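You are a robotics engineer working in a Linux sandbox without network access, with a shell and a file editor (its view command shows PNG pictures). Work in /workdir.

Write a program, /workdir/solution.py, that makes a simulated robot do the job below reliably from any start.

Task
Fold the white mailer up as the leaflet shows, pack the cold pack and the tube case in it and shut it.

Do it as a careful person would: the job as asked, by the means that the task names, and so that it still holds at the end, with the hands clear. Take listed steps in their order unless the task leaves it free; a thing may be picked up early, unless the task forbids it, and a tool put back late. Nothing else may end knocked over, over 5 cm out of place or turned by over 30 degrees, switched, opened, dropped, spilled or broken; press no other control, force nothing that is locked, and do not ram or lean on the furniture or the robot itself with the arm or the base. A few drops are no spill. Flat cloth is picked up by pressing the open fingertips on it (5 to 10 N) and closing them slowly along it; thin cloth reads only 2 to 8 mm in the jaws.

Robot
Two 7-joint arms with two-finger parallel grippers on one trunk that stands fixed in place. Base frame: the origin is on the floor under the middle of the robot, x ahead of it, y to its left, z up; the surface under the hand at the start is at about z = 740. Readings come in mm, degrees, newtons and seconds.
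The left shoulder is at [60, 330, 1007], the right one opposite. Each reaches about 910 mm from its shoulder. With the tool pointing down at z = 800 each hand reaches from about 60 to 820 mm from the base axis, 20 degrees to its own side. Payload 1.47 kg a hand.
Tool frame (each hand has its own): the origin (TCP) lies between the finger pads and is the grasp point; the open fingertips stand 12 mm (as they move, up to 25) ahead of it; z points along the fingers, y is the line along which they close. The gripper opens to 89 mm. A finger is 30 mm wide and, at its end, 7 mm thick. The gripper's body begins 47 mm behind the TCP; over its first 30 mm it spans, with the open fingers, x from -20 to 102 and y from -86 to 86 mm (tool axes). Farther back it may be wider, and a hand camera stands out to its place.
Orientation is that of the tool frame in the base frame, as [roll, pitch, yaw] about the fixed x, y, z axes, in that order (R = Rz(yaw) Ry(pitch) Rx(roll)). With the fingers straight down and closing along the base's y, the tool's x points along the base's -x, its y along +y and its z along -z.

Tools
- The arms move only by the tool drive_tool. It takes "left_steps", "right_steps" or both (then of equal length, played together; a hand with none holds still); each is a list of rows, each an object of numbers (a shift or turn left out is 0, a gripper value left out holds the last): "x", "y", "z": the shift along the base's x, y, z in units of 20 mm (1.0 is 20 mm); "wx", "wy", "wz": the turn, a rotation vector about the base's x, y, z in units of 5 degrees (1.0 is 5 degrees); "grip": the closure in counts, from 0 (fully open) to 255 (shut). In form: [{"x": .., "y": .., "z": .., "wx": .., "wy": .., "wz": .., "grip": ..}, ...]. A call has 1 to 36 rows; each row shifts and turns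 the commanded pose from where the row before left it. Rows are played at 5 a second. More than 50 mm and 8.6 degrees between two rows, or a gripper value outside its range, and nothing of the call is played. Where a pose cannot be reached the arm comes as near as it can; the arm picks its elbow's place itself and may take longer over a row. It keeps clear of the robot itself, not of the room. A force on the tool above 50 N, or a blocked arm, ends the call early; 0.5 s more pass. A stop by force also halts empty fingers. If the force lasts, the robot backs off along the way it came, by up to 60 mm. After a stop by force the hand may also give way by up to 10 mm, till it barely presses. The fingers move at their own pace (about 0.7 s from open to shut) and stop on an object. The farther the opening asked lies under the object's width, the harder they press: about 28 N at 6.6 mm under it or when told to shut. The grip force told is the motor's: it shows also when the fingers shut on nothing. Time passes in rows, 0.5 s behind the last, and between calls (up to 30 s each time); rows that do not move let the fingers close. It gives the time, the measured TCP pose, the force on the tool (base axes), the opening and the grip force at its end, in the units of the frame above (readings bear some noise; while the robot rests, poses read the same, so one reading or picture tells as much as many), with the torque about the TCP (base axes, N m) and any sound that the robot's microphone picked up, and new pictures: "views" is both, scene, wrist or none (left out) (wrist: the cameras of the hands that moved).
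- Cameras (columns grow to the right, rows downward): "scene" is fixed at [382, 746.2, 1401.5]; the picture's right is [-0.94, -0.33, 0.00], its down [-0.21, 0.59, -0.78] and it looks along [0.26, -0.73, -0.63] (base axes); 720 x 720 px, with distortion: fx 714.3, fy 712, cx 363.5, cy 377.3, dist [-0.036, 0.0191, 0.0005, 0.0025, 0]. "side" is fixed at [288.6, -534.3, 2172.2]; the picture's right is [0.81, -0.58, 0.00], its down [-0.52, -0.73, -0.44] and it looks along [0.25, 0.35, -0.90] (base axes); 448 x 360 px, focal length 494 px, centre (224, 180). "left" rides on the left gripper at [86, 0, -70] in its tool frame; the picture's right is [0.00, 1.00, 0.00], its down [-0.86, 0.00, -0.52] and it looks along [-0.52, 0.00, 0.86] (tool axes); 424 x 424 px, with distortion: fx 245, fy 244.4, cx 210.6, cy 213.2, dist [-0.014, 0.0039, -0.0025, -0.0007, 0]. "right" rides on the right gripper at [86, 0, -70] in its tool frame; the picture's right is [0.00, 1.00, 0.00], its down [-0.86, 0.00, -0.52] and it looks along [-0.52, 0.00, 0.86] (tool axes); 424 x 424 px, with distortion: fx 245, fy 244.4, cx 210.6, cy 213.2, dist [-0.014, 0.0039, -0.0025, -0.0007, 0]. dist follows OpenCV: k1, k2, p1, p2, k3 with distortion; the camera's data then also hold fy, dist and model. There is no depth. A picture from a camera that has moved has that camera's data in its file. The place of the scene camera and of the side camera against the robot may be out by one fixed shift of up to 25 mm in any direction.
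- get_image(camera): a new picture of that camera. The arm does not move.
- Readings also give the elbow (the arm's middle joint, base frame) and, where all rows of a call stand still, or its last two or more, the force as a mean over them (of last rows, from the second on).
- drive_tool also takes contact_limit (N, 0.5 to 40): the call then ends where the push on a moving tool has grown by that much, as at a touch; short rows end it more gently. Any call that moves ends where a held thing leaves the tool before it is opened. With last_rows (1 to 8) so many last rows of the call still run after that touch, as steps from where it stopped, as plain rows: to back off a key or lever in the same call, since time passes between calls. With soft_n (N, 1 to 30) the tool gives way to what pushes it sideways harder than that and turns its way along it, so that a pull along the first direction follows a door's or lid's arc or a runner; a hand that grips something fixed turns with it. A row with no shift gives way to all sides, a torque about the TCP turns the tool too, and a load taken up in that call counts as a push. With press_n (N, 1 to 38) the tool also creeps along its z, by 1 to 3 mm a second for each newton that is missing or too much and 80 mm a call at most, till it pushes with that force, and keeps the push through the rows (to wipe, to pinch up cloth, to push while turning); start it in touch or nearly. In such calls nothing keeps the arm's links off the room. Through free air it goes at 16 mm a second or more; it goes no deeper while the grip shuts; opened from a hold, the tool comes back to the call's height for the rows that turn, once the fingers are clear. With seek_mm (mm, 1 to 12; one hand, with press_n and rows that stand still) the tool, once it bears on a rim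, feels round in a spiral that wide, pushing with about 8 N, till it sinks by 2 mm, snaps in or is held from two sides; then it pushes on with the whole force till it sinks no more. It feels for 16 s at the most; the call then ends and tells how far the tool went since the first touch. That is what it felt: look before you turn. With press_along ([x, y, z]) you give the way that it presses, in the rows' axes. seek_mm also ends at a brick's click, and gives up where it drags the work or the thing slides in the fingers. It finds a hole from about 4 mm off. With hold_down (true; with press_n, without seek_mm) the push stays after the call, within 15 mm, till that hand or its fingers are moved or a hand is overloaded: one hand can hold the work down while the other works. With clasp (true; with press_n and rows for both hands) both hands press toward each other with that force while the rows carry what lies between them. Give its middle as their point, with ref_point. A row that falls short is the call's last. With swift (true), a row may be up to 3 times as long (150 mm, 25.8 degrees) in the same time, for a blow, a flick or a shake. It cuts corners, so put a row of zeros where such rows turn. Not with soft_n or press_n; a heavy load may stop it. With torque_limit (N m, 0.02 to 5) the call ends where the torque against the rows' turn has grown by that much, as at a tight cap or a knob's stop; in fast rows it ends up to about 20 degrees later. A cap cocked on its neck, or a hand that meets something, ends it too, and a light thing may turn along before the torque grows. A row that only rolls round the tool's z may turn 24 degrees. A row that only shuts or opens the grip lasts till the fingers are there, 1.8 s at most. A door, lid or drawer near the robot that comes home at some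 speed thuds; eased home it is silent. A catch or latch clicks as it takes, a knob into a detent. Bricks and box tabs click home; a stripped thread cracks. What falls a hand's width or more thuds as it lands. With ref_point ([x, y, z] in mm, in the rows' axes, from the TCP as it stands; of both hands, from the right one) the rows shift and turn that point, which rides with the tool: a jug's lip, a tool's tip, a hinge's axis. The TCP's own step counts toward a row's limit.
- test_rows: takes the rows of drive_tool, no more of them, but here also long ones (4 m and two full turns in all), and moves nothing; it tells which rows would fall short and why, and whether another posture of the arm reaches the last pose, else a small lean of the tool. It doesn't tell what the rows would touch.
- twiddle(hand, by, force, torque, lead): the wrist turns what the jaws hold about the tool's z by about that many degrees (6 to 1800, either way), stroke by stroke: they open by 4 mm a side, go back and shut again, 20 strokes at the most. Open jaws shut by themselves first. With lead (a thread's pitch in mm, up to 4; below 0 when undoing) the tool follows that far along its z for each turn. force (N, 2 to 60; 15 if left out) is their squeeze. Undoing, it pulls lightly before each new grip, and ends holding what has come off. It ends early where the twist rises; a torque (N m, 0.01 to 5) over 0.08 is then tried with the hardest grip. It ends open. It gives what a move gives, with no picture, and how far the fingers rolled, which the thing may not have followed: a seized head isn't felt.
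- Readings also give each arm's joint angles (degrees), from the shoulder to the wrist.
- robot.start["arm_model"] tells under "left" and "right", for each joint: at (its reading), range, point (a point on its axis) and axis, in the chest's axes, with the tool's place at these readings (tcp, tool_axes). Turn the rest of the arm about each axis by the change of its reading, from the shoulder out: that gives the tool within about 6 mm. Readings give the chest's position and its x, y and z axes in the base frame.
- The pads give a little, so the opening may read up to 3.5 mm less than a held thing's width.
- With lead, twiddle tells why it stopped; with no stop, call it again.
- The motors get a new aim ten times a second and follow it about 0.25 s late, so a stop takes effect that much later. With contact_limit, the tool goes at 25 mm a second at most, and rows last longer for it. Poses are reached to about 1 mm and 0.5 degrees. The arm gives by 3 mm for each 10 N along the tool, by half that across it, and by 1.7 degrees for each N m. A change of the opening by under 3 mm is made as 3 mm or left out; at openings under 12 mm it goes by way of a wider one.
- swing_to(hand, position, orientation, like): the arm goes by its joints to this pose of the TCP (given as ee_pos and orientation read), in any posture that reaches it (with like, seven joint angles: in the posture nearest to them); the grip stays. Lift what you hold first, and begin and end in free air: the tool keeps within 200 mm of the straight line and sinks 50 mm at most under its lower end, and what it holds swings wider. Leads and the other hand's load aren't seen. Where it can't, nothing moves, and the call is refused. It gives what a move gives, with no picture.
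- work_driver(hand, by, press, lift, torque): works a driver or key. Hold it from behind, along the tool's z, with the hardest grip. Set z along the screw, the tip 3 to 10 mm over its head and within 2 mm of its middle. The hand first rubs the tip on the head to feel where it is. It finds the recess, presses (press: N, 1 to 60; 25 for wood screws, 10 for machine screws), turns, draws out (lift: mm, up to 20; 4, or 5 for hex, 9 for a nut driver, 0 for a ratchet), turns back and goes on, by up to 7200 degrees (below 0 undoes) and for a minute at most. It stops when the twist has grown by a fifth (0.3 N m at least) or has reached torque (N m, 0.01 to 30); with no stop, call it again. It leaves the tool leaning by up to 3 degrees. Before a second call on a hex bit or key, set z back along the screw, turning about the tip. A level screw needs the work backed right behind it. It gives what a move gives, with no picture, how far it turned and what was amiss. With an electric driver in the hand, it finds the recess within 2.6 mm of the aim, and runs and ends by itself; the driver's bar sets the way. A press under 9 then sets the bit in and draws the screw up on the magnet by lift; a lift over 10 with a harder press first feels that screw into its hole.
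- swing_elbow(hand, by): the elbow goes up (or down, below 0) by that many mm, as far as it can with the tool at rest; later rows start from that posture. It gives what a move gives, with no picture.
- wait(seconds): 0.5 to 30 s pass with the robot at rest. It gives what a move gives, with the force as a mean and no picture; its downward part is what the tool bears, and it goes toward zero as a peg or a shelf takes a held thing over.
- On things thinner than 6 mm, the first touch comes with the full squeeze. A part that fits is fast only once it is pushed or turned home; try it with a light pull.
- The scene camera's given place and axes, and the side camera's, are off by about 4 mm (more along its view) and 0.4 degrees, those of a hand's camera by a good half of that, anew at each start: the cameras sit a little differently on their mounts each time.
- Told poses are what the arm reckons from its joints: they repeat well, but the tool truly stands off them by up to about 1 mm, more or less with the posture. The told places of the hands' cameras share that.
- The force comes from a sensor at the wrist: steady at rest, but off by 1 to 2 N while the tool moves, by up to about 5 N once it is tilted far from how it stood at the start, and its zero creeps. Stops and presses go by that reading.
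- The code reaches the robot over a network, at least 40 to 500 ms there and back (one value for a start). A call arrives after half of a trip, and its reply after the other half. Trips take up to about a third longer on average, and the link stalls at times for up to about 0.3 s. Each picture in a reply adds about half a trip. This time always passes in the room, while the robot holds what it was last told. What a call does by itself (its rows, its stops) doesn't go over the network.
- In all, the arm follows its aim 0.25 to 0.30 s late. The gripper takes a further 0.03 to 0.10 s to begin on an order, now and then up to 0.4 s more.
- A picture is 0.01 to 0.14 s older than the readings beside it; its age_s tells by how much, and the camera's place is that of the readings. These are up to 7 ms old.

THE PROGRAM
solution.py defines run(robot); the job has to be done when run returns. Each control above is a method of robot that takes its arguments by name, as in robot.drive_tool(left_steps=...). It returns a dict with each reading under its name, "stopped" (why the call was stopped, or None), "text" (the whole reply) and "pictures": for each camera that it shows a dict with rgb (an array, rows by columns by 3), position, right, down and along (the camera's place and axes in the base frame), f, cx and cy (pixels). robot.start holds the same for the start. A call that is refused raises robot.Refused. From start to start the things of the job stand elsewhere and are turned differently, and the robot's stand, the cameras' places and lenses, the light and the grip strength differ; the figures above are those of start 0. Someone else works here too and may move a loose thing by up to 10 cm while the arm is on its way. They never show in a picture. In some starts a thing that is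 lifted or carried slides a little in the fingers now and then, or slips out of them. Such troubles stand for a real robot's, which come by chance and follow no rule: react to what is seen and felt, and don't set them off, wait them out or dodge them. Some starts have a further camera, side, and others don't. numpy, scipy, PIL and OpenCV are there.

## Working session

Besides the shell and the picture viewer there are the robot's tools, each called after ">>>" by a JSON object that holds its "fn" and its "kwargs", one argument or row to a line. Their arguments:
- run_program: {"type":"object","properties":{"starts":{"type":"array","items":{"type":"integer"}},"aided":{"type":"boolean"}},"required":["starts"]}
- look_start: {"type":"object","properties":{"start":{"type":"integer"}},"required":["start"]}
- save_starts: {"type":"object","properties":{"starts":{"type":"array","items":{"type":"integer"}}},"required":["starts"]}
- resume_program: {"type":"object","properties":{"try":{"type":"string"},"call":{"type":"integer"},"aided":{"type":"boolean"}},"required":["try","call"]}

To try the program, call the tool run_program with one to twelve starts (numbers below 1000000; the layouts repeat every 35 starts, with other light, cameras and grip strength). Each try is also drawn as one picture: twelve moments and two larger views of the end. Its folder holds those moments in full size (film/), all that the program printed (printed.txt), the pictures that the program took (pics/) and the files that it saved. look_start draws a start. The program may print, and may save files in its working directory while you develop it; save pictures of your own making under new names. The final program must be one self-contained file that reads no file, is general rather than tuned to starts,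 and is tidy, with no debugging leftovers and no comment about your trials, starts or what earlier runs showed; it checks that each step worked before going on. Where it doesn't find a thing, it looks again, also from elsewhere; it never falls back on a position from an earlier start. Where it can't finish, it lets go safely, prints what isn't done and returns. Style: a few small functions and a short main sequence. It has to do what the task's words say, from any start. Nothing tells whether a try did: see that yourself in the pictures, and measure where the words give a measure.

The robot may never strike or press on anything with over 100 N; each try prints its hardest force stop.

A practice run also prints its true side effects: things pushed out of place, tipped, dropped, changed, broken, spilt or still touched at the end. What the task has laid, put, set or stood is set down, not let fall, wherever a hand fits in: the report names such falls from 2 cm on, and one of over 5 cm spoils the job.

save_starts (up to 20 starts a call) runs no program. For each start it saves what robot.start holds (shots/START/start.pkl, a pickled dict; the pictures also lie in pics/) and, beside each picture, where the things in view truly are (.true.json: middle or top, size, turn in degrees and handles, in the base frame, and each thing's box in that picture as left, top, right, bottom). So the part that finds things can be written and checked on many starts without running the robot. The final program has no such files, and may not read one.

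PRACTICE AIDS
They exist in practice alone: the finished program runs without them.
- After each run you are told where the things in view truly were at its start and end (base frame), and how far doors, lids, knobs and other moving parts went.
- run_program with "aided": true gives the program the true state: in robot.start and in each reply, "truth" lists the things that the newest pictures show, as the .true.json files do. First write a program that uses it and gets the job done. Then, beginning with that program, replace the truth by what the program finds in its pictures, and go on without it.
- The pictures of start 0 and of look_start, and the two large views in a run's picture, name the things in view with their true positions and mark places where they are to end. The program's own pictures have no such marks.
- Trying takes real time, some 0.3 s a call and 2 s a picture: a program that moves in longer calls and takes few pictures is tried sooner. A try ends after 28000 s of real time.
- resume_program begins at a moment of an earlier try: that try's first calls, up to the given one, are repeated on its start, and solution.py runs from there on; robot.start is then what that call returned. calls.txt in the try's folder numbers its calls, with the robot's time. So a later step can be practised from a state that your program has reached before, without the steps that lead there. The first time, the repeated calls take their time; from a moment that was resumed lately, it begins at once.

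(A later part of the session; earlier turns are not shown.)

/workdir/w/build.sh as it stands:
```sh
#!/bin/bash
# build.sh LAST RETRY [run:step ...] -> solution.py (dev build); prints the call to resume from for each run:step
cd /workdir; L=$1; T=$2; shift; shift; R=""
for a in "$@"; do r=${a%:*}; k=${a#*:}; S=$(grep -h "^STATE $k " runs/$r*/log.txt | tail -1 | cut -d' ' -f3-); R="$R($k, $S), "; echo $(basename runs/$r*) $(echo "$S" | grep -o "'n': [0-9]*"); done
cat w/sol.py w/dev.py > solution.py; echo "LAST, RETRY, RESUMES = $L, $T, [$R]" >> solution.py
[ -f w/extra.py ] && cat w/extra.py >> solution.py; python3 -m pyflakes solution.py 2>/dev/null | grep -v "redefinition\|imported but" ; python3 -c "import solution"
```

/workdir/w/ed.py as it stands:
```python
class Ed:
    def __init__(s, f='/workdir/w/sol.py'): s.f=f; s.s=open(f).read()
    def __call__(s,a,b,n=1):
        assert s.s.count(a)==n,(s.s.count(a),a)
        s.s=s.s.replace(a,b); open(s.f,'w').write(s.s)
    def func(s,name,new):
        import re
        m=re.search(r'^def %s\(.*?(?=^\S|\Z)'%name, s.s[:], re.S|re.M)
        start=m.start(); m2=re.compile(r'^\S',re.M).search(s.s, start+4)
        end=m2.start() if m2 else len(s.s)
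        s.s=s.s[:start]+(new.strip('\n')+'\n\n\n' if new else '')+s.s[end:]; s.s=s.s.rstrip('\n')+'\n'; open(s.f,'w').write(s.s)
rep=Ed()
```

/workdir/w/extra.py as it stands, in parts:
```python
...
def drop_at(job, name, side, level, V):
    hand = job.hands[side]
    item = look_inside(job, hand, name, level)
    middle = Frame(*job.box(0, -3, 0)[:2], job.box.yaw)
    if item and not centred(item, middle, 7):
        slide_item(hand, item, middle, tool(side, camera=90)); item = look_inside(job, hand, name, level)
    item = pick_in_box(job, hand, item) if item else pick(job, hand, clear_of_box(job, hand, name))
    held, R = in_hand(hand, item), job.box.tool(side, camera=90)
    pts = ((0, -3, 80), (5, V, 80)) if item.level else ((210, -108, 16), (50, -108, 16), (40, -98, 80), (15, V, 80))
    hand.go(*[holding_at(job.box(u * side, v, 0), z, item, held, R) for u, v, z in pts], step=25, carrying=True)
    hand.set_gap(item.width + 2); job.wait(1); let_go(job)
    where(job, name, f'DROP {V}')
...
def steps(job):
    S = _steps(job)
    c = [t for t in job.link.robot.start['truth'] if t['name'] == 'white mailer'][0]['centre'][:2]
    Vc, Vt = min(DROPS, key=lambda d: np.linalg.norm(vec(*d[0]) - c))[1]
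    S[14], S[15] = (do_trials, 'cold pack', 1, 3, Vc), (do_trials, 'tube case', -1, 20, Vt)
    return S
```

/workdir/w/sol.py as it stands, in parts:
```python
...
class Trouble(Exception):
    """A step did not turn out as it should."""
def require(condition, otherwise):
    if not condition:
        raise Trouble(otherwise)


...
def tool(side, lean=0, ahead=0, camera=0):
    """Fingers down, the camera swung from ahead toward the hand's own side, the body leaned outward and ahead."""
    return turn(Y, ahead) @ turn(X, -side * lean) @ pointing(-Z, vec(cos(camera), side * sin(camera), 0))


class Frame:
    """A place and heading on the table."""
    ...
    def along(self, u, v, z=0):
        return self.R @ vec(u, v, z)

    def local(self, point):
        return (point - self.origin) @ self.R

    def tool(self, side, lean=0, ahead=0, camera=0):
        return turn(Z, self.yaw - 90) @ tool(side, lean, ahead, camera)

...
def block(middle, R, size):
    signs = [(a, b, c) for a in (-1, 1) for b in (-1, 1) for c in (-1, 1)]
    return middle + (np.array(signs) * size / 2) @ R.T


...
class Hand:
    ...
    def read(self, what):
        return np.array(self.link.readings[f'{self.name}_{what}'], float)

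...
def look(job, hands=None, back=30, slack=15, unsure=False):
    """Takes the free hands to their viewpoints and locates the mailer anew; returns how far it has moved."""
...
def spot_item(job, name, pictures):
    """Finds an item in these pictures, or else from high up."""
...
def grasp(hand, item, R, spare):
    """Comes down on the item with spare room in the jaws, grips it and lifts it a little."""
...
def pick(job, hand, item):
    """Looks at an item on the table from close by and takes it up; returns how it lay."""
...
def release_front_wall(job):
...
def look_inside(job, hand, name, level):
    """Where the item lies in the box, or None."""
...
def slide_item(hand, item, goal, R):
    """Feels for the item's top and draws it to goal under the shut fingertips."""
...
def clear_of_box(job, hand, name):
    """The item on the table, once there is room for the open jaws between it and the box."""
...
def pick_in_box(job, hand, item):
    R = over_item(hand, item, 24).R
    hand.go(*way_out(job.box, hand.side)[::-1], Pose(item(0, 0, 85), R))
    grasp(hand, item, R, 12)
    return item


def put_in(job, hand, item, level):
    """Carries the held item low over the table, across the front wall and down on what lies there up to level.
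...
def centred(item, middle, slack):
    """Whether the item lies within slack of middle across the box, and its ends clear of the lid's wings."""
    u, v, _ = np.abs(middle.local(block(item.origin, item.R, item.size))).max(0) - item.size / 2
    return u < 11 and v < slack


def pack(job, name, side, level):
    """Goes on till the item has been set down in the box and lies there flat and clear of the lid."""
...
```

```bash
cd /workdir/w; python3 - <<'E'
from ed import rep
rep("return on_edge if edge_fit > max(flat_fit, 0.7) else flat", "return on_edge if edge_fit > max(flat_fit + 0.1, 0.55) else flat")
rep.func('clear_of_box', '''def clear_of_box(job, hand, name):
    """The item on the table, once there is room for the open jaws between it and the box."""
    for _ in range(4):
        item = spot_item(job, name, job.pictures)
        u, v, _ = job.box.local(item.origin)
        away = job.box.along(u - np.clip(u, -96, 96), min(v + 57, -1))
        gap = np.linalg.norm(away)
        if gap > 88:
            return item
        goal = Frame(*(item.origin + away * (105 / gap - 1))[:2], item.yaw)
        camera = np.clip(np.degrees(np.arctan2(away[1] * hand.side, away[0])), -45, 90)
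        slide_item(hand, item, goal, tool(hand.side, camera=camera))
        look(job)
    raise Trouble(f'the {name} lies too close to the box')
''')
rep.func('centred', '''def centred(item, middle):
    """Whether the item lies so near middle that the lid's wings and flap pass beside it."""
    u, v, _ = np.abs(middle.local(block(item.origin, item.R, item.size))).max(0) - item.size / 2
    return u < 11 and v < 18
''')
rep.func('pack', '''def pack(job, name, side, level):
    """Goes on till the item lies in the box, flat and clear of the lid."""
    hand = job.hands[side]
    release_front_wall(job)
    for _ in range(6):
        item = look_inside(job, hand, name, level)
        middle = Frame(*job.box(0, -3, 0)[:2], job.box.yaw)
        if not item:
            put_in(job, hand, pick(job, hand, clear_of_box(job, hand, name)), level)
        elif not centred(item, middle):
            require(job.box.x > job.edge + 40, 'the box stands too close to the edge')
            slide_item(hand, item, middle, tool(side, camera=90))
        elif not item.flat:
            pick_in_box(job, hand, item)
            put_in(job, hand, item, level)
        else:
            return
    raise Trouble(f'the {name} does not come to lie in the box')
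''')
rep("""    grasp(hand, item, R, 12)
    return item
""", """    grasp(hand, item, R, 12)
""")
E
python3 lint.py sol.py; cat dev.py; grep -n "item33\|DROP" ../runs/088_start22/log.txt | head; sed -n 318,336p ../runs/088_start22/calls.txt | cut -c1-150
```

```text
unused run


# ================================================================ DEV HARNESS
import pickle, sys, traceback, builtins
np.set_printoptions(precision=1, suppress=True, linewidth=200)
LOG = []
def log(*a):
    LOG.append(' '.join(map(str, a)))
    with open('log.txt', 'a') as f: f.write(LOG[-1] + '\n')
class Count:
    def __init__(s, r, n=0): s._r = r; s.n = n; s.start = r.start; s.Refused = r.Refused; s.T = {}; s.t = r.start['time_s']
    def __getattr__(s, k):
        def f(**a):
            s.n += 1; r = getattr(s._r, k)(**a); s.t = r.get('time_s', s.t)
            if getattr(s, '__dict__').get('stale') and k == 'get_image': s.T = {}; s.stale = False
            for t in r.get('truth') or []: s.T[t['name'].replace('white mailer ', '')] = t
            if k != 'get_image' and 'left_ft_force' in r:
                log('   #%d %s t%.0f' % (s.n, k[:5], s.t), *[f"{h[0]} {np.array(r[h+'_ee_pos']).round().astype(int)} F{np.array(r[h+'_ft_force'])} w{r[h+'_grip_width']} g{r[h+'_grasp_force']:.0f} J{np.round(r[h+'_joint angles']).astype(int)}" for h in ('left', 'right') if h + '_steps' in a or a.get('hand') == h or k == 'wait'], r['stopped'] or '', *re.findall(r'heard:.*', r['text']))
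            return r
        return f
AB = lambda n: ''.join(w[0] for w in n.split()).upper() if n not in ('lid', 'flap', 'tuck flap') else n[-4:].upper()
def truth_name(n):
    n = n.replace('left', 'R_').replace('right', 'left').replace('R_', 'right').replace('wing', 'lid wing')
    return 'tuck flap' if n == 'flap' else n
_fit, _fit_mailer, _locate = fit, fit_mailer, locate
def fit(*a, **k):
    fit.last = r = _fit(*a, **k); return r
HYP = []
def fit_mailer(*a):
    r = _fit_mailer(*a); HYP.append((r[0],) + fit.last); return r
def locate(job, pictures, slack=15, span=0, unsure=False):
    before = dict(box=(job.box.x, job.box.y, job.box.yaw), folds=dict(job.folds), slack=slack, call=job.link.robot.n, edge=job.edge, bent_from=dict(job.bent_from))
    HYP.clear(); good = _locate(job, pictures, slack, span, unsure); T = job.link.robot.T; m = T.get('white mailer')
    _, v, d, n = next((h for h in HYP if good and h[1][0] == job.box.x), HYP[0])
    err = np.round([v[0] - m['centre'][0], v[1] - m['centre'][1], wrap(v[2] - m['yaw'])], 1) if m else ''
    ang = ' '.join(f"{AB(k)}={a:.0f}" + (f"/{T[truth_name(k)]['now']:.0f}" if truth_name(k) in T else '') for k, a in zip(job.folds, v[3:]) if abs(a) > 3 and job.folds[k][1] > 0.6 and 'ear' not in k or abs(T.get(truth_name(k), {}).get('now', a) - a) > 5)
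    S = slabs(Frame(*v[:3]), dict(zip(job.folds, v[3:])))
    log('  fit #%d' % job.link.robot.n, 'ok' if good else 'BAD', v[:3], 'moved', v[:3] - before['box'], 'err', err, 'sd', d[:3], 'n %d/%d' % (n, sum(np.isfinite(p.sample(p.ground, p.silhouette(S)[3], np.nan)).sum() for p in pictures)), [int(h[0]) for h in HYP] if len(HYP) > 1 else '', 'sh %.3f' % bare_share(pictures, S), ang)
    before.update(truth=dict(T), pics=[p.raw for p in pictures]); job.link.robot.stale = True
    pickle.dump(before, open('fit%03d_%d.pkl' % (job.link.robot.n, slack), 'wb'))
    return good
_pinit = Picture.__init__
def _init(s, data, error): _pinit(s, data, error); Picture.last = s.raw = None, data, error.copy()
Picture.__init__ = _init
_find_item = find_item
def find_item(pictures, name, edge, level=0):
    r = _find_item(pictures, name, edge, level); t = JOB.link.robot.T.get(name)
    if len(pictures) == 1: pickle.dump(dict(pics=[p.raw for p in pictures], name=name, edge=edge, level=level, truth=t), open('item%03d.pkl' % JOB.link.robot.n, 'wb'))
    log('  item', name, r and (vec(r.x, r.y, r.yaw), r.flat), t and (t['centre'], t['yaw'], t['tilt'])); return r
_in_hand = in_hand
def in_hand(hand, item):
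    name = item.name; r = _in_hand(hand, item); t = JOB.link.robot.T.get(name)
    pickle.dump(dict(pics=[Picture.last], name=name, aim=tuple(hand.aim), truth=t), open('hand%03d.pkl' % JOB.link.robot.n, 'wb'))
    log('  in hand', fit.last[0], 'est', hand.aim.tip + hand.aim.R @ r[0], t and (t['centre'], t['yaw'], t['tilt'])); return r
_lay = lay_blank
def lay_blank(job):
    _lay(job); log('STATE', 2, state(job))
_let_go = let_go
def let_go(job):
    log('TROUBLE', repr(sys.exc_info()[1])[:200]); _let_go(job)
def peek(job, tag=''):
    job.link.robot.T = {}; job.link.robot.get_image(camera='scene'); T = job.link.robot.T; m = T.get('white mailer') or {}
    log('  peek', tag, m.get('centre'), m.get('yaw'), ' '.join(f"{AB(k)}={t['now']:.0f}" for k, t in sorted(T.items()) if abs(t.get('now') or 0) > 2))
def state(job):
    r = lambda a: np.round(np.array(a, float), 2).tolist()
    return repr(dict(box=r([job.box.x, job.box.y, job.box.yaw]), edge=r(job.edge), lid_side=job.lid_side, rolled=list(job.rolled), holder=job.holder and job.holder.side, folds={k: v for k, v in job.folds.items() if v != (0, 1)}, angles={k: round(float(v), 1) for k, v in job.angles.items() if abs(v) > 2}, err={s: r(h.camera_error) for s, h in job.hands.items()}, aim={s: [r(h.aim.tip), r(to_rotvec(h.aim.R))] for s, h in job.hands.items()}, n=job.link.robot.n, t=job.link.robot.t))
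def restore(job, S):
    job.box = Frame(*S['box']); job.edge = S['edge']; job.lid_side = S['lid_side']; job.holder = S['holder'] and job.hands[S['holder']]
    job.rolled = set(S.get('rolled', [s for s, n in SIDES.items() if S['folds'].get(n + ' outer wall', [0])[0] == 90])); job.folds.update(S['folds']); job.angles.update(S['angles']); job.link.robot.n = S['n']
    for s, h in job.hands.items():
        h.camera_error[:] = S['err'][s]; h.aim = Pose(vec(*S['aim'][s][0]), from_rotvec(S['aim'][s][1]))
def run(robot):
    global JOB
    JOB = job = Job(Count(robot))
    try:
        FIRST = 0
        if robot.start['time_s'] > 1:
            FIRST, S = min(RESUMES, key=lambda r: sum(np.linalg.norm(vec(*r[1]['aim'][s][0]) - h.aim.tip) for s, h in job.hands.items()) + abs(r[1].get('t', 0) - robot.start['time_s']) * 0.01)
            restore(job, S)
        else:
            assert attempt(job, survey); log('survey', vec(job.box.x, job.box.y, job.box.yaw), 'edge %.1f' % job.edge, 's', job.lid_side, [h.camera_error for h in job.hands.values()])
        for k, step in enumerate(steps(job)):
            if k < FIRST or k > LAST: continue
            log('STATE', k, state(job)); log('STEP', k, step[0].__name__, 'call', job.link.robot.n, 't', job.link.robot.t)
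            if RETRY: assert attempt(job, *step)
            else: step[0](job, *step[1:])
        log('STATE', LAST + 1, state(job)); print('done; calls', job.link.robot.n)
    except Exception as e:
        log('FAIL', traceback.format_exc()); print('FAIL', [l for l in LOG if l.startswith('STEP')][-1:], repr(e)[:300], '|', traceback.format_exc().split('\n')[-6][:100].strip())
        for c in ('scene', 'left', 'right'): job.link.robot.get_image(camera=c)
        log('truth', {AB(k): t.get('now') for k, t in job.link.robot.T.items()})
_bare = bare_share
def bare_share(*a):
    bare_share.last = r = _bare(*a); return r
_past = require_past
def require_past(job, name, angle, pictures, share=0.5):
    if 'w' in name: pickle.dump(dict(pics=[p.raw for p in pictures], box=(job.box.x, job.box.y, job.box.yaw), angles=dict(job.angles)), open('wing%03d.pkl' % job.link.robot.n, 'wb'))
    try: _past(job, name, angle, pictures, share)
    finally: log('  past', name, angle, '%.2f' % bare_share.last, 'true', job.link.robot.T.get(truth_name(name), {}).get('now'))
342:DROP -50 cold pack (array([ 21., -33.,  30.]), 87.0, 90) box [472.0, -1.0] 89.0 t 729.3
318 729.5 s get_image
319 729.8 s get_image
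320 733.1 s swing_to
321 734.4 s swing_to
322 736.6 s drive_tool
323 736.7 s get_image
324 737.0 s get_image
325 740.8 s drive_tool
326 741.0 s get_image
327 741.3 s get_image
328 742.4 s drive_tool
329 742.5 s get_image
330 742.8 s get_image
331 745.0 s drive_tool
332 745.1 s get_image
333 747.3 s drive_tool
334 749.6 s drive_tool
335 751.8 s drive_tool
336 753.3 s drive_tool
```

```bash
cd /workdir; cp w/sol.py w/sol_v10.py; grep -h "DROP\|  -> " runs/088_start{0,9,16,22}/log.txt | cut -c1-130; python3 - <<'E'
s=open('/workdir/w/extra.py').read()
s=s.replace("(do_trials, 'cold pack', 1, 3, Vc), (do_trials, 'tube case', -1, 20, Vt)","(do_trials, 'cold pack', 1, 3, Vc[:1]), (do_trials, 'tube case', -1, 20, Vt[:1])")
s=s.replace("centred(item, middle, 7)","centred(item, middle)")
open('/workdir/w/extra.py','w').write(s)
E
w/build.sh 20 True; tail -8 solution.py | cut -c1-200
```

```text
DROP -68 cold pack (array([ 30., -75.,  28.]), -90.0, 63) box [526.0, 0.0] 90.0 t 651.7
  -> True cold pack (array([-4., -7., 11.]), -91.0, 180) box [553.0, 52.0] 91.0 t 826.2
DROP -54 cold pack (array([ 18., -53.,  73.]), 91.0, 0) box [466.0, -3.0] 90.0 t 705.1
  -> True cold pack (array([ 4., -7., 11.]), 91.0, 0) box [490.0, -1.0] 93.0 t 970.1
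DROP -52 cold pack (array([ 20., -32.,  30.]), 85.0, 90) box [526.0, 1.0] 89.0 t 744.3
  -> False cold pack (array([ 4., -3., 11.]), 95.0, 180) box [528.0, 1.0] 89.0 t 1856.4
DROP -50 cold pack (array([ 21., -33.,  30.]), 87.0, 90) box [472.0, -1.0] 89.0 t 729.3
  -> False cold pack (array([10.,  2., 30.]), 84.0, 90) box [480.0, -11.0] 85.0 t 1036.7
def do_trials(job, *a):
    assert trials(job, *a)
def steps(job):
    S = _steps(job)
    c = [t for t in job.link.robot.start['truth'] if t['name'] == 'white mailer'][0]['centre'][:2]
    Vc, Vt = min(DROPS, key=lambda d: np.linalg.norm(vec(*d[0]) - c))[1]
    S[14], S[15] = (do_trials, 'cold pack', 1, 3, Vc[:1]), (do_trials, 'tube case', -1, 20, Vt[:1])
    return S
```

>>> {"fn": "run_program", "kwargs": {
  "starts": [0,9,16,22],
  "aided": true
}}

```text
start 0: the program ran to its end; ended at 933 s after 420 calls; force stops 0; side effects: none; picture: runs/089_start0/film.png
truly, at the start (base frame, mm): white mailer middle [611.0, 19.0, 741.0], turned -121.0 degrees; cold pack middle [626.0, 385.0, 748.0], turned -86.0 degrees; white mailer inside top [614.0, 17.0, 743.0], turned -121.0 degrees; tube case middle [694.0, -342.0, 751.0], turned 102.0 degrees; white mailer front wall middle [538.0, 62.0, 741.0], turned to 0.0 degrees (shut 90.0, open 0.0); white mailer left front ear middle [596.0, 160.0, 741.0], turned to -0.0 degrees (shut 90.0, open 0.0); white mailer right front ear middle [481.0, -36.0, 741.0], turned to -0.0 degrees (shut 90.0, open 0.0); white mailer left outer wall middle [674.0, 127.0, 741.0], turned to -0.0 degrees (shut 90.0, open 0.0); white mailer left wall top middle [692.0, 157.0, 741.0], turned to 0.0 degrees (shut 90.0, open 0.0); white mailer right outer wall middle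 [547.0, -89.0, 741.0], turned to -0.0 degrees (shut 90.0, open 0.0); white mailer left inner wall middle [710.0, 186.0, 741.0], turned to 0.0 degrees (shut 90.0, open 0.0); white mailer right wall top middle [530.0, -119.0, 741.0], turned to 0.0 degrees (shut 90.0, open 0.0); white mailer back wall middle [685.0, -25.0, 741.0], turned to -0.0 degrees (shut 90.0, open 0.0); white mailer right inner wall middle [512.0, -148.0, 741.0], turned to 0.0 degrees (shut 90.0, open 0.0); white mailer left back ear middle [741.0, 74.0, 741.0], turned to 0.0 degrees (shut 90.0, open 0.0)
truly, at the end (base frame, mm): white mailer middle [525.0, 0.0, 741.0], turned 90.0 degrees; cold pack middle [531.0, -3.0, 751.0], turned -90.0 degrees; white mailer inside top [521.0, 0.0, 743.0], turned 90.0 degrees; tube case middle [533.0, -3.0, 771.0], turned 90.0 degrees; white mailer left wall top middle [525.0, -90.0, 805.0], turned to 80.1 degrees (shut 90.0, open 0.0); white mailer right wall top middle [525.0, 91.0, 805.0], turned to 80.7 degrees (shut 90.0, open 0.0); white mailer left lid wing middle [524.0, -79.0, 779.0], turned to 96.6 degrees (shut 90.0, open 0.0); white mailer left back ear middle [496.0, -90.0, 771.0], turned to 89.5 degrees (shut 90.0, open 0.0); white mailer right lid wing middle [523.0, 82.0, 779.0], turned to 90.2 degrees (shut 90.0, open 0.0); white mailer right back ear middle [495.0, 90.0, 771.0], turned to 89.5 degrees (shut 90.0, open 0.0); white mailer left outer wall middle [525.0, -93.0, 773.0], turned to 89.6 degrees (shut 90.0, open 0.0); white mailer left inner wall middle [525.0, -86.0, 775.0], turned to 99.1 degrees (shut 90.0, open 0.0); white mailer right outer wall middle [525.0, 94.0, 773.0], turned to 89.6 degrees (shut 90.0, open 0.0);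 white mailer right inner wall middle [525.0, 87.0, 775.0], turned to 98.6 degrees (shut 90.0, open 0.0); white mailer lid middle [525.0, 0.0, 802.0], turned to 91.3 degrees (shut 90.0, open 0.0); white mailer left front ear middle [556.0, -90.0, 772.0], turned to 89.5 degrees (shut 90.0, open 0.0)
truly, parts that move: white mailer front wall turns from 90 (shut) to 0 (open) degrees: 0 at the start, 0 to 137.5 on the way, 89.2 at the end; white mailer left front ear turns from 90 (shut) to 0 (open) degrees: -0 at the start, -5.8 to 161.9 on the way, 89.5 at the end; white mailer right front ear turns from 90 (shut) to 0 (open) degrees: -0 at the start, -5.8 to 159.3 on the way, 89.5 at the end; white mailer left outer wall turns from 90 (shut) to 0 (open) degrees: -0 at the start, -0 to 90.4 on the way, 89.6 at the end; white mailer left wall top turns from 90 (shut) to 0 (open) degrees: 0 at the start, 0 to 98.9 on the way, 80.1 at the end; white mailer right outer wall turns from 90 (shut) to 0 (open) degrees: -0 at the start, -0.4 to 90.4 on the way, 89.6 at the end; white mailer left inner wall turns from 90 (shut) to 0 (open) degrees: 0 at the start, 0 to 110.2 on the way, 99.1 at the end; white mailer right wall top turns from 90 (shut) to 0 (open) degrees: 0 at the start, 0 to 99.2 on the way, 80.7 at the end
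DROP -68 cold pack (array([  17., -109.,    8.]), -86.0, 180) box [525.0, 0.0] 90.0 t 660.8
  -> True cold pack (array([-4., -5., 11.]), -90.0, 180) box [524.0, 1.0] 90.0 t 747.9
DROP -75 tube case (array([ -8., -88.,  24.]), 85.0, 90) box [524.0, 1.0] 90.0 t 792.2
  -> True tube case (array([-4., -8., 31.]), 89.0, 180) box [524.0, 1.0] 90.0 t 897.0
done; calls 420

start 9: the program ran to its end; ended at 1679 s after 872 calls; force stops 0; side effects: none; picture: runs/089_start9/film.png
truly, at the start (base frame, mm): white mailer middle [547.0, 40.0, 741.0], turned -167.0 degrees; cold pack middle [568.0, 473.0, 748.0], turned 62.0 degrees; white mailer inside top [548.0, 36.0, 743.0], turned -167.0 degrees; tube case middle [490.0, -265.0, 751.0], turned -57.0 degrees; white mailer right lid wing middle [481.0, -149.0, 741.0], turned to 0.0 degrees (shut 90.0, open 0.0); white mailer right back ear middle [454.0, -67.0, 741.0], turned to 0.0 degrees (shut 90.0, open 0.0); white mailer front wall middle [528.0, 123.0, 741.0], turned to 0.0 degrees (shut 90.0, open 0.0); white mailer right front ear middle [417.0, 97.0, 741.0], turned to -0.0 degrees (shut 90.0, open 0.0); white mailer lid middle [584.0, -126.0, 741.0], turned to -0.0 degrees (shut 90.0, open 0.0); white mailer tuck flap middle [602.0, -204.0, 741.0], turned to -0.0 degrees (shut 90.0, open 0.0); white mailer right wall top middle [391.0, 5.0, 741.0], turned to 0.0 degrees (shut 90.0, open 0.0); white mailer right outer wall middle [425.0, 12.0, 741.0], turned to -0.0 degrees (shut 90.0, open 0.0); white mailer right inner wall middle [357.0, -3.0, 741.0], turned to 0.0 degrees (shut 90.0, open 0.0); white mailer back wall middle [566.0, -44.0, 741.0], turned to -0.0 degrees (shut 90.0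, open 0.0); white mailer left front ear middle [639.0, 147.0, 741.0], turned to -0.0 degrees (shut 90.0, open 0.0); white mailer left lid wing middle [687.0, -103.0, 741.0], turned to 0.0 degrees (shut 90.0, open 0.0)
truly, at the end (base frame, mm): white mailer middle [472.0, -5.0, 741.0], turned 91.0 degrees; cold pack middle [497.0, -2.0, 751.0], turned 91.0 degrees; white mailer inside top [468.0, -5.0, 743.0], turned 91.0 degrees; tube case middle [446.0, -3.0, 754.0], turned -89.0 degrees; white mailer tuck flap middle [371.0, -7.0, 920.0], turned to 48.8 degrees (shut 90.0, open 0.0); white mailer left lid wing middle [410.0, -85.0, 861.0], turned to 96.7 degrees (shut 90.0, open 0.0); white mailer right lid wing middle [409.0, 76.0, 861.0], turned to 89.8 degrees (shut 90.0, open 0.0); white mailer lid middle [390.0, -6.0, 849.0], turned to -31.1 degrees (shut 90.0, open 0.0); white mailer right wall top middle [471.0, 85.0, 805.0], turned to 80.5 degrees (shut 90.0, open 0.0); white mailer left wall top middle [474.0, -96.0, 805.0], turned to 80.6 degrees (shut 90.0, open 0.0); white mailer front wall middle [527.0, -5.0, 773.0], turned to 89.7 degrees (shut 90.0, open 0.0); white mailer back wall middle [418.0, -6.0, 773.0], turned to 89.2 degrees (shut 90.0, open 0.0); white mailer right inner wall middle [471.0, 81.0, 775.0], turned to 98.7 degrees (shut 90.0, open 0.0); white mailer left inner wall middle [473.0, -92.0, 775.0], turned to 98.7 degrees (shut 90.0, open 0.0); white mailer right outer wall middle [471.0, 88.0, 773.0], turned to 89.6 degrees (shut 90.0, open 0.0); white mailer left outer wall middle [474.0, -99.0, 773.0], turned to 89.6 degrees (shut 90.0, open 0.0)
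truly, parts that move: white mailer right lid wing turns from 90 (shut) to 0 (open) degrees: 0 at the start, -7.2 to 172 on the way, 89.8 at the end; white mailer right back ear turns from 90 (shut) to 0 (open) degrees: 0 at the start, -27.9 to 165.2 on the way, 89.5 at the end; white mailer front wall turns from 90 (shut) to 0 (open) degrees: 0 at the start, 0 to 138.1 on the way, 89.7 at the end; white mailer right front ear turns from 90 (shut) to 0 (open) degrees: -0 at the start, -6.6 to 162.4 on the way, 89.5 at the end; white mailer lid turns from 90 (shut) to 0 (open) degrees: -0 at the start, -35 to 10.8 on the way, -31.1 at the end; white mailer tuck flap turns from 90 (shut) to 0 (open) degrees: -0 at the start, -0 to 120.6 on the way, 48.8 at the end; white mailer right wall top turns from 90 (shut) to 0 (open) degrees: 0 at the start, 0 to 99.1 on the way, 80.5 at the end; white mailer right outer wall turns from 90 (shut) to 0 (open) degrees: -0 at the start, -0 to 90.4 on the way, 89.6 at the end
DROP -54 cold pack (array([ 18., -53.,  73.]), 89.0, 0) box [469.0, -4.0] 90.0 t 705.7
  -> True cold pack (array([ 3., -4., 11.]), 90.0, 180) box [467.0, -4.0] 90.0 t 789.6
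DROP -56 tube case (array([-14., -67.,  24.]), -90.0, 90) box [464.0, -4.0] 89.0 t 830.4
pack: the tube case lies too close to the box
pack: the tube case does not come to lie in the box
pack: the tube case does not come to lie in the box
pack: the tube case does not come to lie in the box
pack: the tube case does not come to lie in the box
pack: the tube case does not come to lie in the box
  -> False tube case (array([ 2., 26., 14.]), -89.0, 0) box [472.0, -5.0] 91.0 t 1676.6
FAIL ['STEP 15 do_trials call 332 t 789.6'] AssertionError() | ~~~~^^^^^^^^^^^^

start 16: the program ran to its end; ended at 967 s after 434 calls; force stops 0; side effects: cold pack was dropped, not set down; cold pack was let fall 6 cm into its place; picture: runs/089_start16/film.png
truly, at the start (base frame, mm): white mailer middle [596.0, 60.0, 741.0], turned -57.0 degrees; cold pack middle [667.0, 372.0, 748.0], turned 65.0 degrees; white mailer inside top [599.0, 62.0, 743.0], turned -57.0 degrees; tube case middle [564.0, -367.0, 751.0], turned 56.0 degrees; white mailer left inner wall middle [489.0, 222.0, 741.0], turned to 0.0 degrees (shut 90.0, open 0.0); white mailer left wall top middle [508.0, 193.0, 741.0], turned to 0.0 degrees (shut 90.0, open 0.0); white mailer left outer wall middle [527.0, 164.0, 741.0], turned to -0.0 degrees (shut 90.0, open 0.0); white mailer left back ear middle [604.0, 201.0, 741.0], turned to 0.0 degrees (shut 90.0, open 0.0); white mailer left front ear middle [463.0, 108.0, 741.0], turned to -0.0 degrees (shut 90.0, open 0.0); white mailer left lid wing middle [680.0, 241.0, 741.0], turned to 0.0 degrees (shut 90.0, open 0.0); white mailer right front ear middle [588.0, -82.0, 741.0], turned to -0.0 degrees (shut 90.0, open 0.0); white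 mailer back wall middle [668.0, 107.0, 741.0], turned to -0.0 degrees (shut 90.0, open 0.0); white mailer front wall middle [525.0, 13.0, 741.0], turned to 0.0 degrees (shut 90.0, open 0.0); white mailer lid middle [738.0, 153.0, 741.0], turned to -0.0 degrees (shut 90.0, open 0.0); white mailer right outer wall middle [665.0, -45.0, 741.0], turned to -0.0 degrees (shut 90.0, open 0.0); white mailer right wall top middle [684.0, -74.0, 741.0], turned to 0.0 degrees (shut 90.0, open 0.0)
truly, at the end (base frame, mm): white mailer middle [527.0, 1.0, 741.0], turned 89.0 degrees; cold pack middle [548.0, 10.0, 751.0], turned 89.0 degrees; white mailer inside top [523.0, 1.0, 743.0], turned 89.0 degrees; tube case middle [532.0, 3.0, 771.0], turned 89.0 degrees; white mailer left wall top middle [526.0, -89.0, 805.0], turned to 80.4 degrees (shut 90.0, open 0.0); white mailer right wall top middle [529.0, 91.0, 805.0], turned to 80.3 degrees (shut 90.0, open 0.0); white mailer left lid wing middle [525.0, -81.0, 779.0], turned to 90.1 degrees (shut 90.0, open 0.0); white mailer left back ear middle [497.0, -89.0, 771.0], turned to 89.5 degrees (shut 90.0, open 0.0); white mailer right back ear middle [499.0, 92.0, 771.0], turned to 89.5 degrees (shut 90.0, open 0.0); white mailer right lid wing middle [527.0, 80.0, 779.0], turned to 96.6 degrees (shut 90.0, open 0.0); white mailer left outer wall middle [526.0, -92.0, 773.0], turned to 89.6 degrees (shut 90.0, open 0.0); white mailer left inner wall middle [526.0, -85.0, 775.0], turned to 98.8 degrees (shut 90.0, open 0.0); white mailer right outer wall middle [529.0, 95.0, 773.0], turned to 89.6 degrees (shut 90.0, open 0.0); white mailer right inner wall middle [529.0, 88.0, 775.0], turned to 99.0 degrees (shut 90.0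, open 0.0); white mailer left front ear middle [557.0, -89.0, 772.0], turned to 89.5 degrees (shut 90.0, open 0.0); white mailer lid middle [527.0, 1.0, 802.0], turned to 91.3 degrees (shut 90.0, open 0.0)
truly, parts that move: white mailer left inner wall turns from 90 (shut) to 0 (open) degrees: 0 at the start, 0 to 101.4 on the way, 98.8 at the end; white mailer left wall top turns from 90 (shut) to 0 (open) degrees: 0 at the start, 0 to 99.1 on the way, 80.4 at the end; white mailer left outer wall turns from 90 (shut) to 0 (open) degrees: -0 at the start, -0.4 to 90.3 on the way, 89.6 at the end; white mailer left back ear turns from 90 (shut) to 0 (open) degrees: 0 at the start, -25.4 to 167.3 on the way, 89.5 at the end; white mailer left front ear turns from 90 (shut) to 0 (open) degrees: -0 at the start, -6.6 to 160.7 on the way, 89.5 at the end; white mailer left lid wing turns from 90 (shut) to 0 (open) degrees: 0 at the start, -7.9 to 172 on the way, 90.1 at the end; white mailer right front ear turns from 90 (shut) to 0 (open) degrees: -0 at the start, -6.6 to 160.7 on the way, 89.5 at the end; white mailer back wall turns from 90 (shut) to 0 (open) degrees: -0 at the start, -0.1 to 145.5 on the way, 91.2 at the end
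set_aside: the cold pack is not under the hand
DROP -52 cold pack (array([ 17., -36.,  30.]), 89.0, 90) box [526.0, 2.0] 89.0 t 749.1
  -> True cold pack (array([  8., -21.,  11.]), 89.0, 180) box [526.0, 2.0] 89.0 t 794.4
DROP -62 tube case (array([-17., -97.,  11.]), 85.0, 180) box [526.0, 2.0] 89.0 t 844.8
  -> True tube case (array([ 2., -5., 31.]), 89.0, 180) box [526.0, 2.0] 89.0 t 931.2
done; calls 434

start 22: the program ran to its end; ended at 998 s after 485 calls; force stops 0; side effects: none; picture: runs/089_start22/film.png
truly, at the start (base frame, mm): white mailer middle [523.0, 208.0, 741.0], turned 130.0 degrees; cold pack middle [442.0, 457.0, 748.0], turned 105.0 degrees; white mailer inside top [520.0, 205.0, 743.0], turned 130.0 degrees; tube case middle [444.0, -191.0, 751.0], turned 165.0 degrees; white mailer right inner wall middle [398.0, 357.0, 741.0], turned to 0.0 degrees (shut 90.0, open 0.0); white mailer right front ear middle [514.0, 349.0, 741.0], turned to -0.0 degrees (shut 90.0, open 0.0); white mailer right wall top middle [420.0, 331.0, 741.0], turned to 0.0 degrees (shut 90.0, open 0.0); white mailer left lid wing middle [460.0, 18.0, 741.0], turned to 0.0 degrees (shut 90.0, open 0.0); white mailer tuck flap middle [331.0, 48.0, 741.0], turned to -0.0 degrees (shut 90.0, open 0.0); white mailer right outer wall middle [442.0, 304.0, 741.0], turned to -0.0 degrees (shut 90.0, open 0.0); white mailer lid middle [393.0, 99.0, 741.0], turned to -0.0 degrees (shut 90.0, open 0.0); white mailer left back ear middle [531.0, 67.0, 741.0], turned to 0.0 degrees (shut 90.0, open 0.0); white mailer right back ear middle [385.0, 241.0, 741.0], turned to 0.0 degrees (shut 90.0, open 0.0); white mailer back wall middle [457.0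, 153.0, 741.0], turned to -0.0 degrees (shut 90.0, open 0.0); white mailer front wall middle [588.0, 263.0, 741.0], turned to 0.0 degrees (shut 90.0, open 0.0); white mailer right lid wing middle [325.0, 180.0, 741.0], turned to 0.0 degrees (shut 90.0, open 0.0)
truly, at the end (base frame, mm): white mailer middle [474.0, -3.0, 741.0], turned 88.0 degrees; cold pack middle [489.0, 3.0, 751.0], turned 88.0 degrees; white mailer inside top [470.0, -3.0, 743.0], turned 88.0 degrees; tube case middle [470.0, -6.0, 771.0], turned 88.0 degrees; white mailer left wall top middle [470.0, -93.0, 805.0], turned to 80.6 degrees (shut 90.0, open 0.0); white mailer right wall top middle [478.0, 87.0, 805.0], turned to 80.1 degrees (shut 90.0, open 0.0); white mailer left lid wing middle [469.0, -83.0, 779.0], turned to 96.3 degrees (shut 90.0, open 0.0); white mailer right lid wing middle [476.0, 79.0, 779.0], turned to 89.3 degrees (shut 90.0, open 0.0); white mailer right back ear middle [448.0, 88.0, 771.0], turned to 89.5 degrees (shut 90.0, open 0.0); white mailer left back ear middle [441.0, -92.0, 771.0], turned to 89.5 degrees (shut 90.0, open 0.0); white mailer left outer wall middle [470.0, -97.0, 773.0], turned to 89.6 degrees (shut 90.0, open 0.0); white mailer left inner wall middle [470.0, -90.0, 775.0], turned to 98.7 degrees (shut 90.0, open 0.0); white mailer right outer wall middle [478.0, 90.0, 773.0], turned to 89.6 degrees (shut 90.0, open 0.0); white mailer right inner wall middle [477.0, 83.0, 775.0], turned to 99.1 degrees (shut 90.0, open 0.0); white mailer left front ear middle [501.0, -95.0, 772.0], turned to 89.5 degrees (shut 90.0, open 0.0); white mailer lid middle [474.0, -3.0, 802.0], turned to 91.3 degrees (shut 90.0, open 0.0)
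truly, parts that move: white mailer right inner wall turns from 90 (shut) to 0 (open) degrees: 0 at the start, -0.1 to 110 on the way, 99.1 at the end; white mailer right front ear turns from 90 (shut) to 0 (open) degrees: -0 at the start, -6.3 to 164.4 on the way, 89.5 at the end; white mailer right wall top turns from 90 (shut) to 0 (open) degrees: 0 at the start, 0 to 99.4 on the way, 80.1 at the end; white mailer left lid wing turns from 90 (shut) to 0 (open) degrees: 0 at the start, 0 to 172 on the way, 96.3 at the end; white mailer tuck flap turns from 90 (shut) to 0 (open) degrees: -0 at the start, -0 to 120 on the way, 88.3 at the end; white mailer right outer wall turns from 90 (shut) to 0 (open) degrees: -0 at the start, -0 to 90.4 on the way, 89.6 at the end; white mailer lid turns from 90 (shut) to 0 (open) degrees: -0 at the start, -33.8 to 91.3 on the way, 91.3 at the end; white mailer left back ear turns from 90 (shut) to 0 (open) degrees: 0 at the start, -28.6 to 163.9 on the way, 89.5 at the end
DROP -50 cold pack (array([ 21., -31.,  30.]), 86.0, 90) box [473.0, -3.0] 88.0 t 720.1
  -> True cold pack (array([ 6., -2., 11.]), 84.0, 0) box [474.0, -3.0] 88.0 t 806.6
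DROP -74 tube case (array([-16., -77.,  24.]), 84.0, 90) box [473.0, -3.0] 88.0 t 847.0
  -> True tube case (array([-3.,  4., 31.]), 88.0, 180) box [473.0, -3.0] 88.0 t 964.7
done; calls 485
```

```bash
cd /workdir; grep -n "item \|DROP\|TROUBLE\|  -> \|in hand" runs/089_start9/log.txt | sed -n '/DROP -56/,$p' | head -40 | cut -c1-200
```

```text
383:DROP -56 tube case (array([-14., -67.,  24.]), -90.0, 90) box [464.0, -4.0] 89.0 t 830.4
393:  item tube case (array([531.3, -29.2,  89.9]), False) ([531.0, -19.0, 764.0], -90.0, 90)
395:  item tube case (array([531.6, -40.8,  89.7]), True) ([531.0, -19.0, 764.0], -90.0, 90)
404:  item tube case (array([536.5, -41.4,  90.8]), True) ([535.0, -19.0, 764.0], -89.0, 90)
413:  item tube case (array([540.1, -42.4,  90.8]), True) ([539.0, -19.0, 764.0], -89.0, 90)
422:  item tube case (array([552.4, -19.2,  90.4]), False) ([552.0, -19.0, 764.0], -89.0, 90)
431:TROUBLE Trouble('the tube case lies too close to the box')
448:  item tube case (array([623.1, -14.8, 104.4]), False) ([631.0, -14.0, 764.0], -75.0, 90)
450:  item tube case (array([640.2,   0.8, 104.9]), True) ([631.0, -14.0, 764.0], -75.0, 90)
453:  item tube case (array([629.7, -12.7, 104.3]), False) ([631.0, -14.0, 764.0], -75.0, 90)
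455:  item tube case (array([630.7, -12.5, 104.9]), False) ([631.0, -14.0, 764.0], -75.0, 90)
457:  item tube case (array([630.9, -13.2, 104.8]), False) ([631.0, -14.0, 764.0], -75.0, 90)
462:  in hand [0.7 3.5 5.9] est [630.9 -13.2 784.8] ([632.0, -13.0, 780.0], -75.0, 90)
466:  in hand [1.2 4.3 4.7] est [582.2 -93.  779.2] ([582.0, -93.0, 775.0], -89.0, 90)
475:  item tube case (array([435.7,  -2.3,  90.5]), True) ([439.0, -4.0, 780.0], -89.0, 66)
486:  item tube case (array([449.4,  -4.2,  90.5]), True) ([446.0, -4.0, 764.0], -89.0, 22)
497:  item tube case (array([449.7,  -3.8,  89.8]), True) ([446.0, -4.0, 764.0], -89.0, 20)
508:  item tube case (array([449.7,  -6. ,  90.1]), True) ([446.0, -4.0, 763.0], -89.0, 19)
519:  item tube case (array([449.2,  -4.5,  90.4]), True) ([446.0, -4.0, 763.0], -89.0, 19)
527:TROUBLE Trouble('the tube case does not come to lie in the box')
544:  item tube case (array([449.6,  -6. ,  89.8]), True) ([446.0, -4.0, 763.0], -89.0, 18)
555:  item tube case (array([450.2,  -3.9,  89.2]), True) ([446.0, -4.0, 763.0], -89.0, 17)
566:  item tube case (array([450.1,  -6. ,  89.3]), True) ([446.0, -4.0, 763.0], -89.0, 17)
577:  item tube case (array([450.6,  -4.7,  91.5]), True) ([444.0, -4.0, 754.0], -89.0, 0)
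588:  item tube case (array([454. ,  -4.5,  89.2]), True) ([445.0, -4.0, 754.0], -89.0, 0)
599:  item tube case (array([454. ,  -3.9,  91.7]), True) ([445.0, -4.0, 754.0], -89.0, 0)
607:TROUBLE Trouble('the tube case does not come to lie in the box')
624:  item tube case (array([451.7,  -5.5,  92.8]), True) ([445.0, -4.0, 754.0], -89.0, 0)
635:  item tube case (array([453.9,  -3.6,  91. ]), True) ([445.0, -4.0, 754.0], -89.0, 0)
646:  item tube case (array([453.9,  -4.7,  90.9]), True) ([445.0, -4.0, 754.0], -89.0, 0)
657:  item tube case (array([454., -10.,  90.]), True) ([445.0, -4.0, 754.0], -89.0, 0)
668:  item tube case (array([454. ,  -4.3,  90.9]), True) ([445.0, -4.0, 754.0], -89.0, 0)
679:  item tube case (array([453.8,  -4.9,  90.7]), True) ([445.0, -4.0, 754.0], -89.0, 0)
687:TROUBLE Trouble('the tube case does not come to lie in the box')
704:  item tube case (array([452. , -10. ,  92.1]), True) ([445.0, -4.0, 754.0], -89.0, 0)
715:  item tube case (array([454.,  -8.,  90.]), True) ([445.0, -4.0, 754.0], -89.0, 0)
726:  item tube case (array([454., -12.,  90.]), True) ([445.0, -4.0, 754.0], -89.0, 0)
737:  item tube case (array([453.9,  -4.4,  91. ]), True) ([445.0, -4.0, 754.0], -89.0, 0)
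748:  item tube case (array([453.9,  -4.7,  90.8]), True) ([445.0, -4.0, 754.0], -89.0, 0)
759:  item tube case (array([453.9,  -4. ,  90.9]), True) ([445.0, -4.0, 754.0], -89.0, 0)
```

```bash
cd /workdir/w; python3 - <<'E'
from ed import rep
rep.func('centred', '''def has_room(box, item):
    """Whether the lid's wings and flap pass beside the item, and the jaws too if it stands on edge."""
    u, v, _ = box.local(block(item.origin, item.R, item.size)).T
    return np.abs(u).max() < item.length / 2 + 11 and (v.min() > -48 if item.flat else np.abs(v).max() < 32)
''')
rep("""        middle = Frame(*job.box(0, -3, 0)[:2], job.box.yaw)
        if not item:""", """        if not item:""")
rep("elif not centred(item, middle):", "elif not has_room(job.box, item):")
rep("            slide_item(hand, item, middle, tool(side, camera=90))", "            slide_item(hand, item, Frame(*job.box(0, -3, 0)[:2], job.box.yaw), tool(side, camera=90))")
E
python3 lint.py sol.py; python3 -m pyflakes sol.py; grep -n "centred" sol.py; sed -n '/^def has_room/,/^def astride/p' sol.py; cp sol.py sol_v11.py; cp sol.py ../solution.py; cd ..; python3 -c "import solution"
```

```text
unused run
def has_room(box, item):
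    """Whether the lid's wings and flap pass beside the item, and the jaws too if it stands on edge."""
    u, v, _ = box.local(block(item.origin, item.R, item.size)).T
    return np.abs(u).max() < item.length / 2 + 11 and (v.min() > -48 if item.flat else np.abs(v).max() < 32)


def pack(job, name, side, level):
    """Goes on till the item lies in the box, flat and clear of the lid."""
    hand = job.hands[side]
    release_front_wall(job)
    for _ in range(6):
        item = look_inside(job, hand, name, level)
        if not item:
            put_in(job, hand, pick(job, hand, clear_of_box(job, hand, name)), level)
        elif not has_room(job.box, item):
            require(job.box.x > job.edge + 40, 'the box stands too close to the edge')
            slide_item(hand, item, Frame(*job.box(0, -3, 0)[:2], job.box.yaw), tool(side, camera=90))
        elif not item.flat:
            pick_in_box(job, hand, item)
            put_in(job, hand, item, level)
        else:
            return
    raise Trouble(f'the {name} does not come to lie in the box')


def astride(box, side, lid, flap, along, tilt=0, spare=0):
python3.13: No module named pyflakes
```

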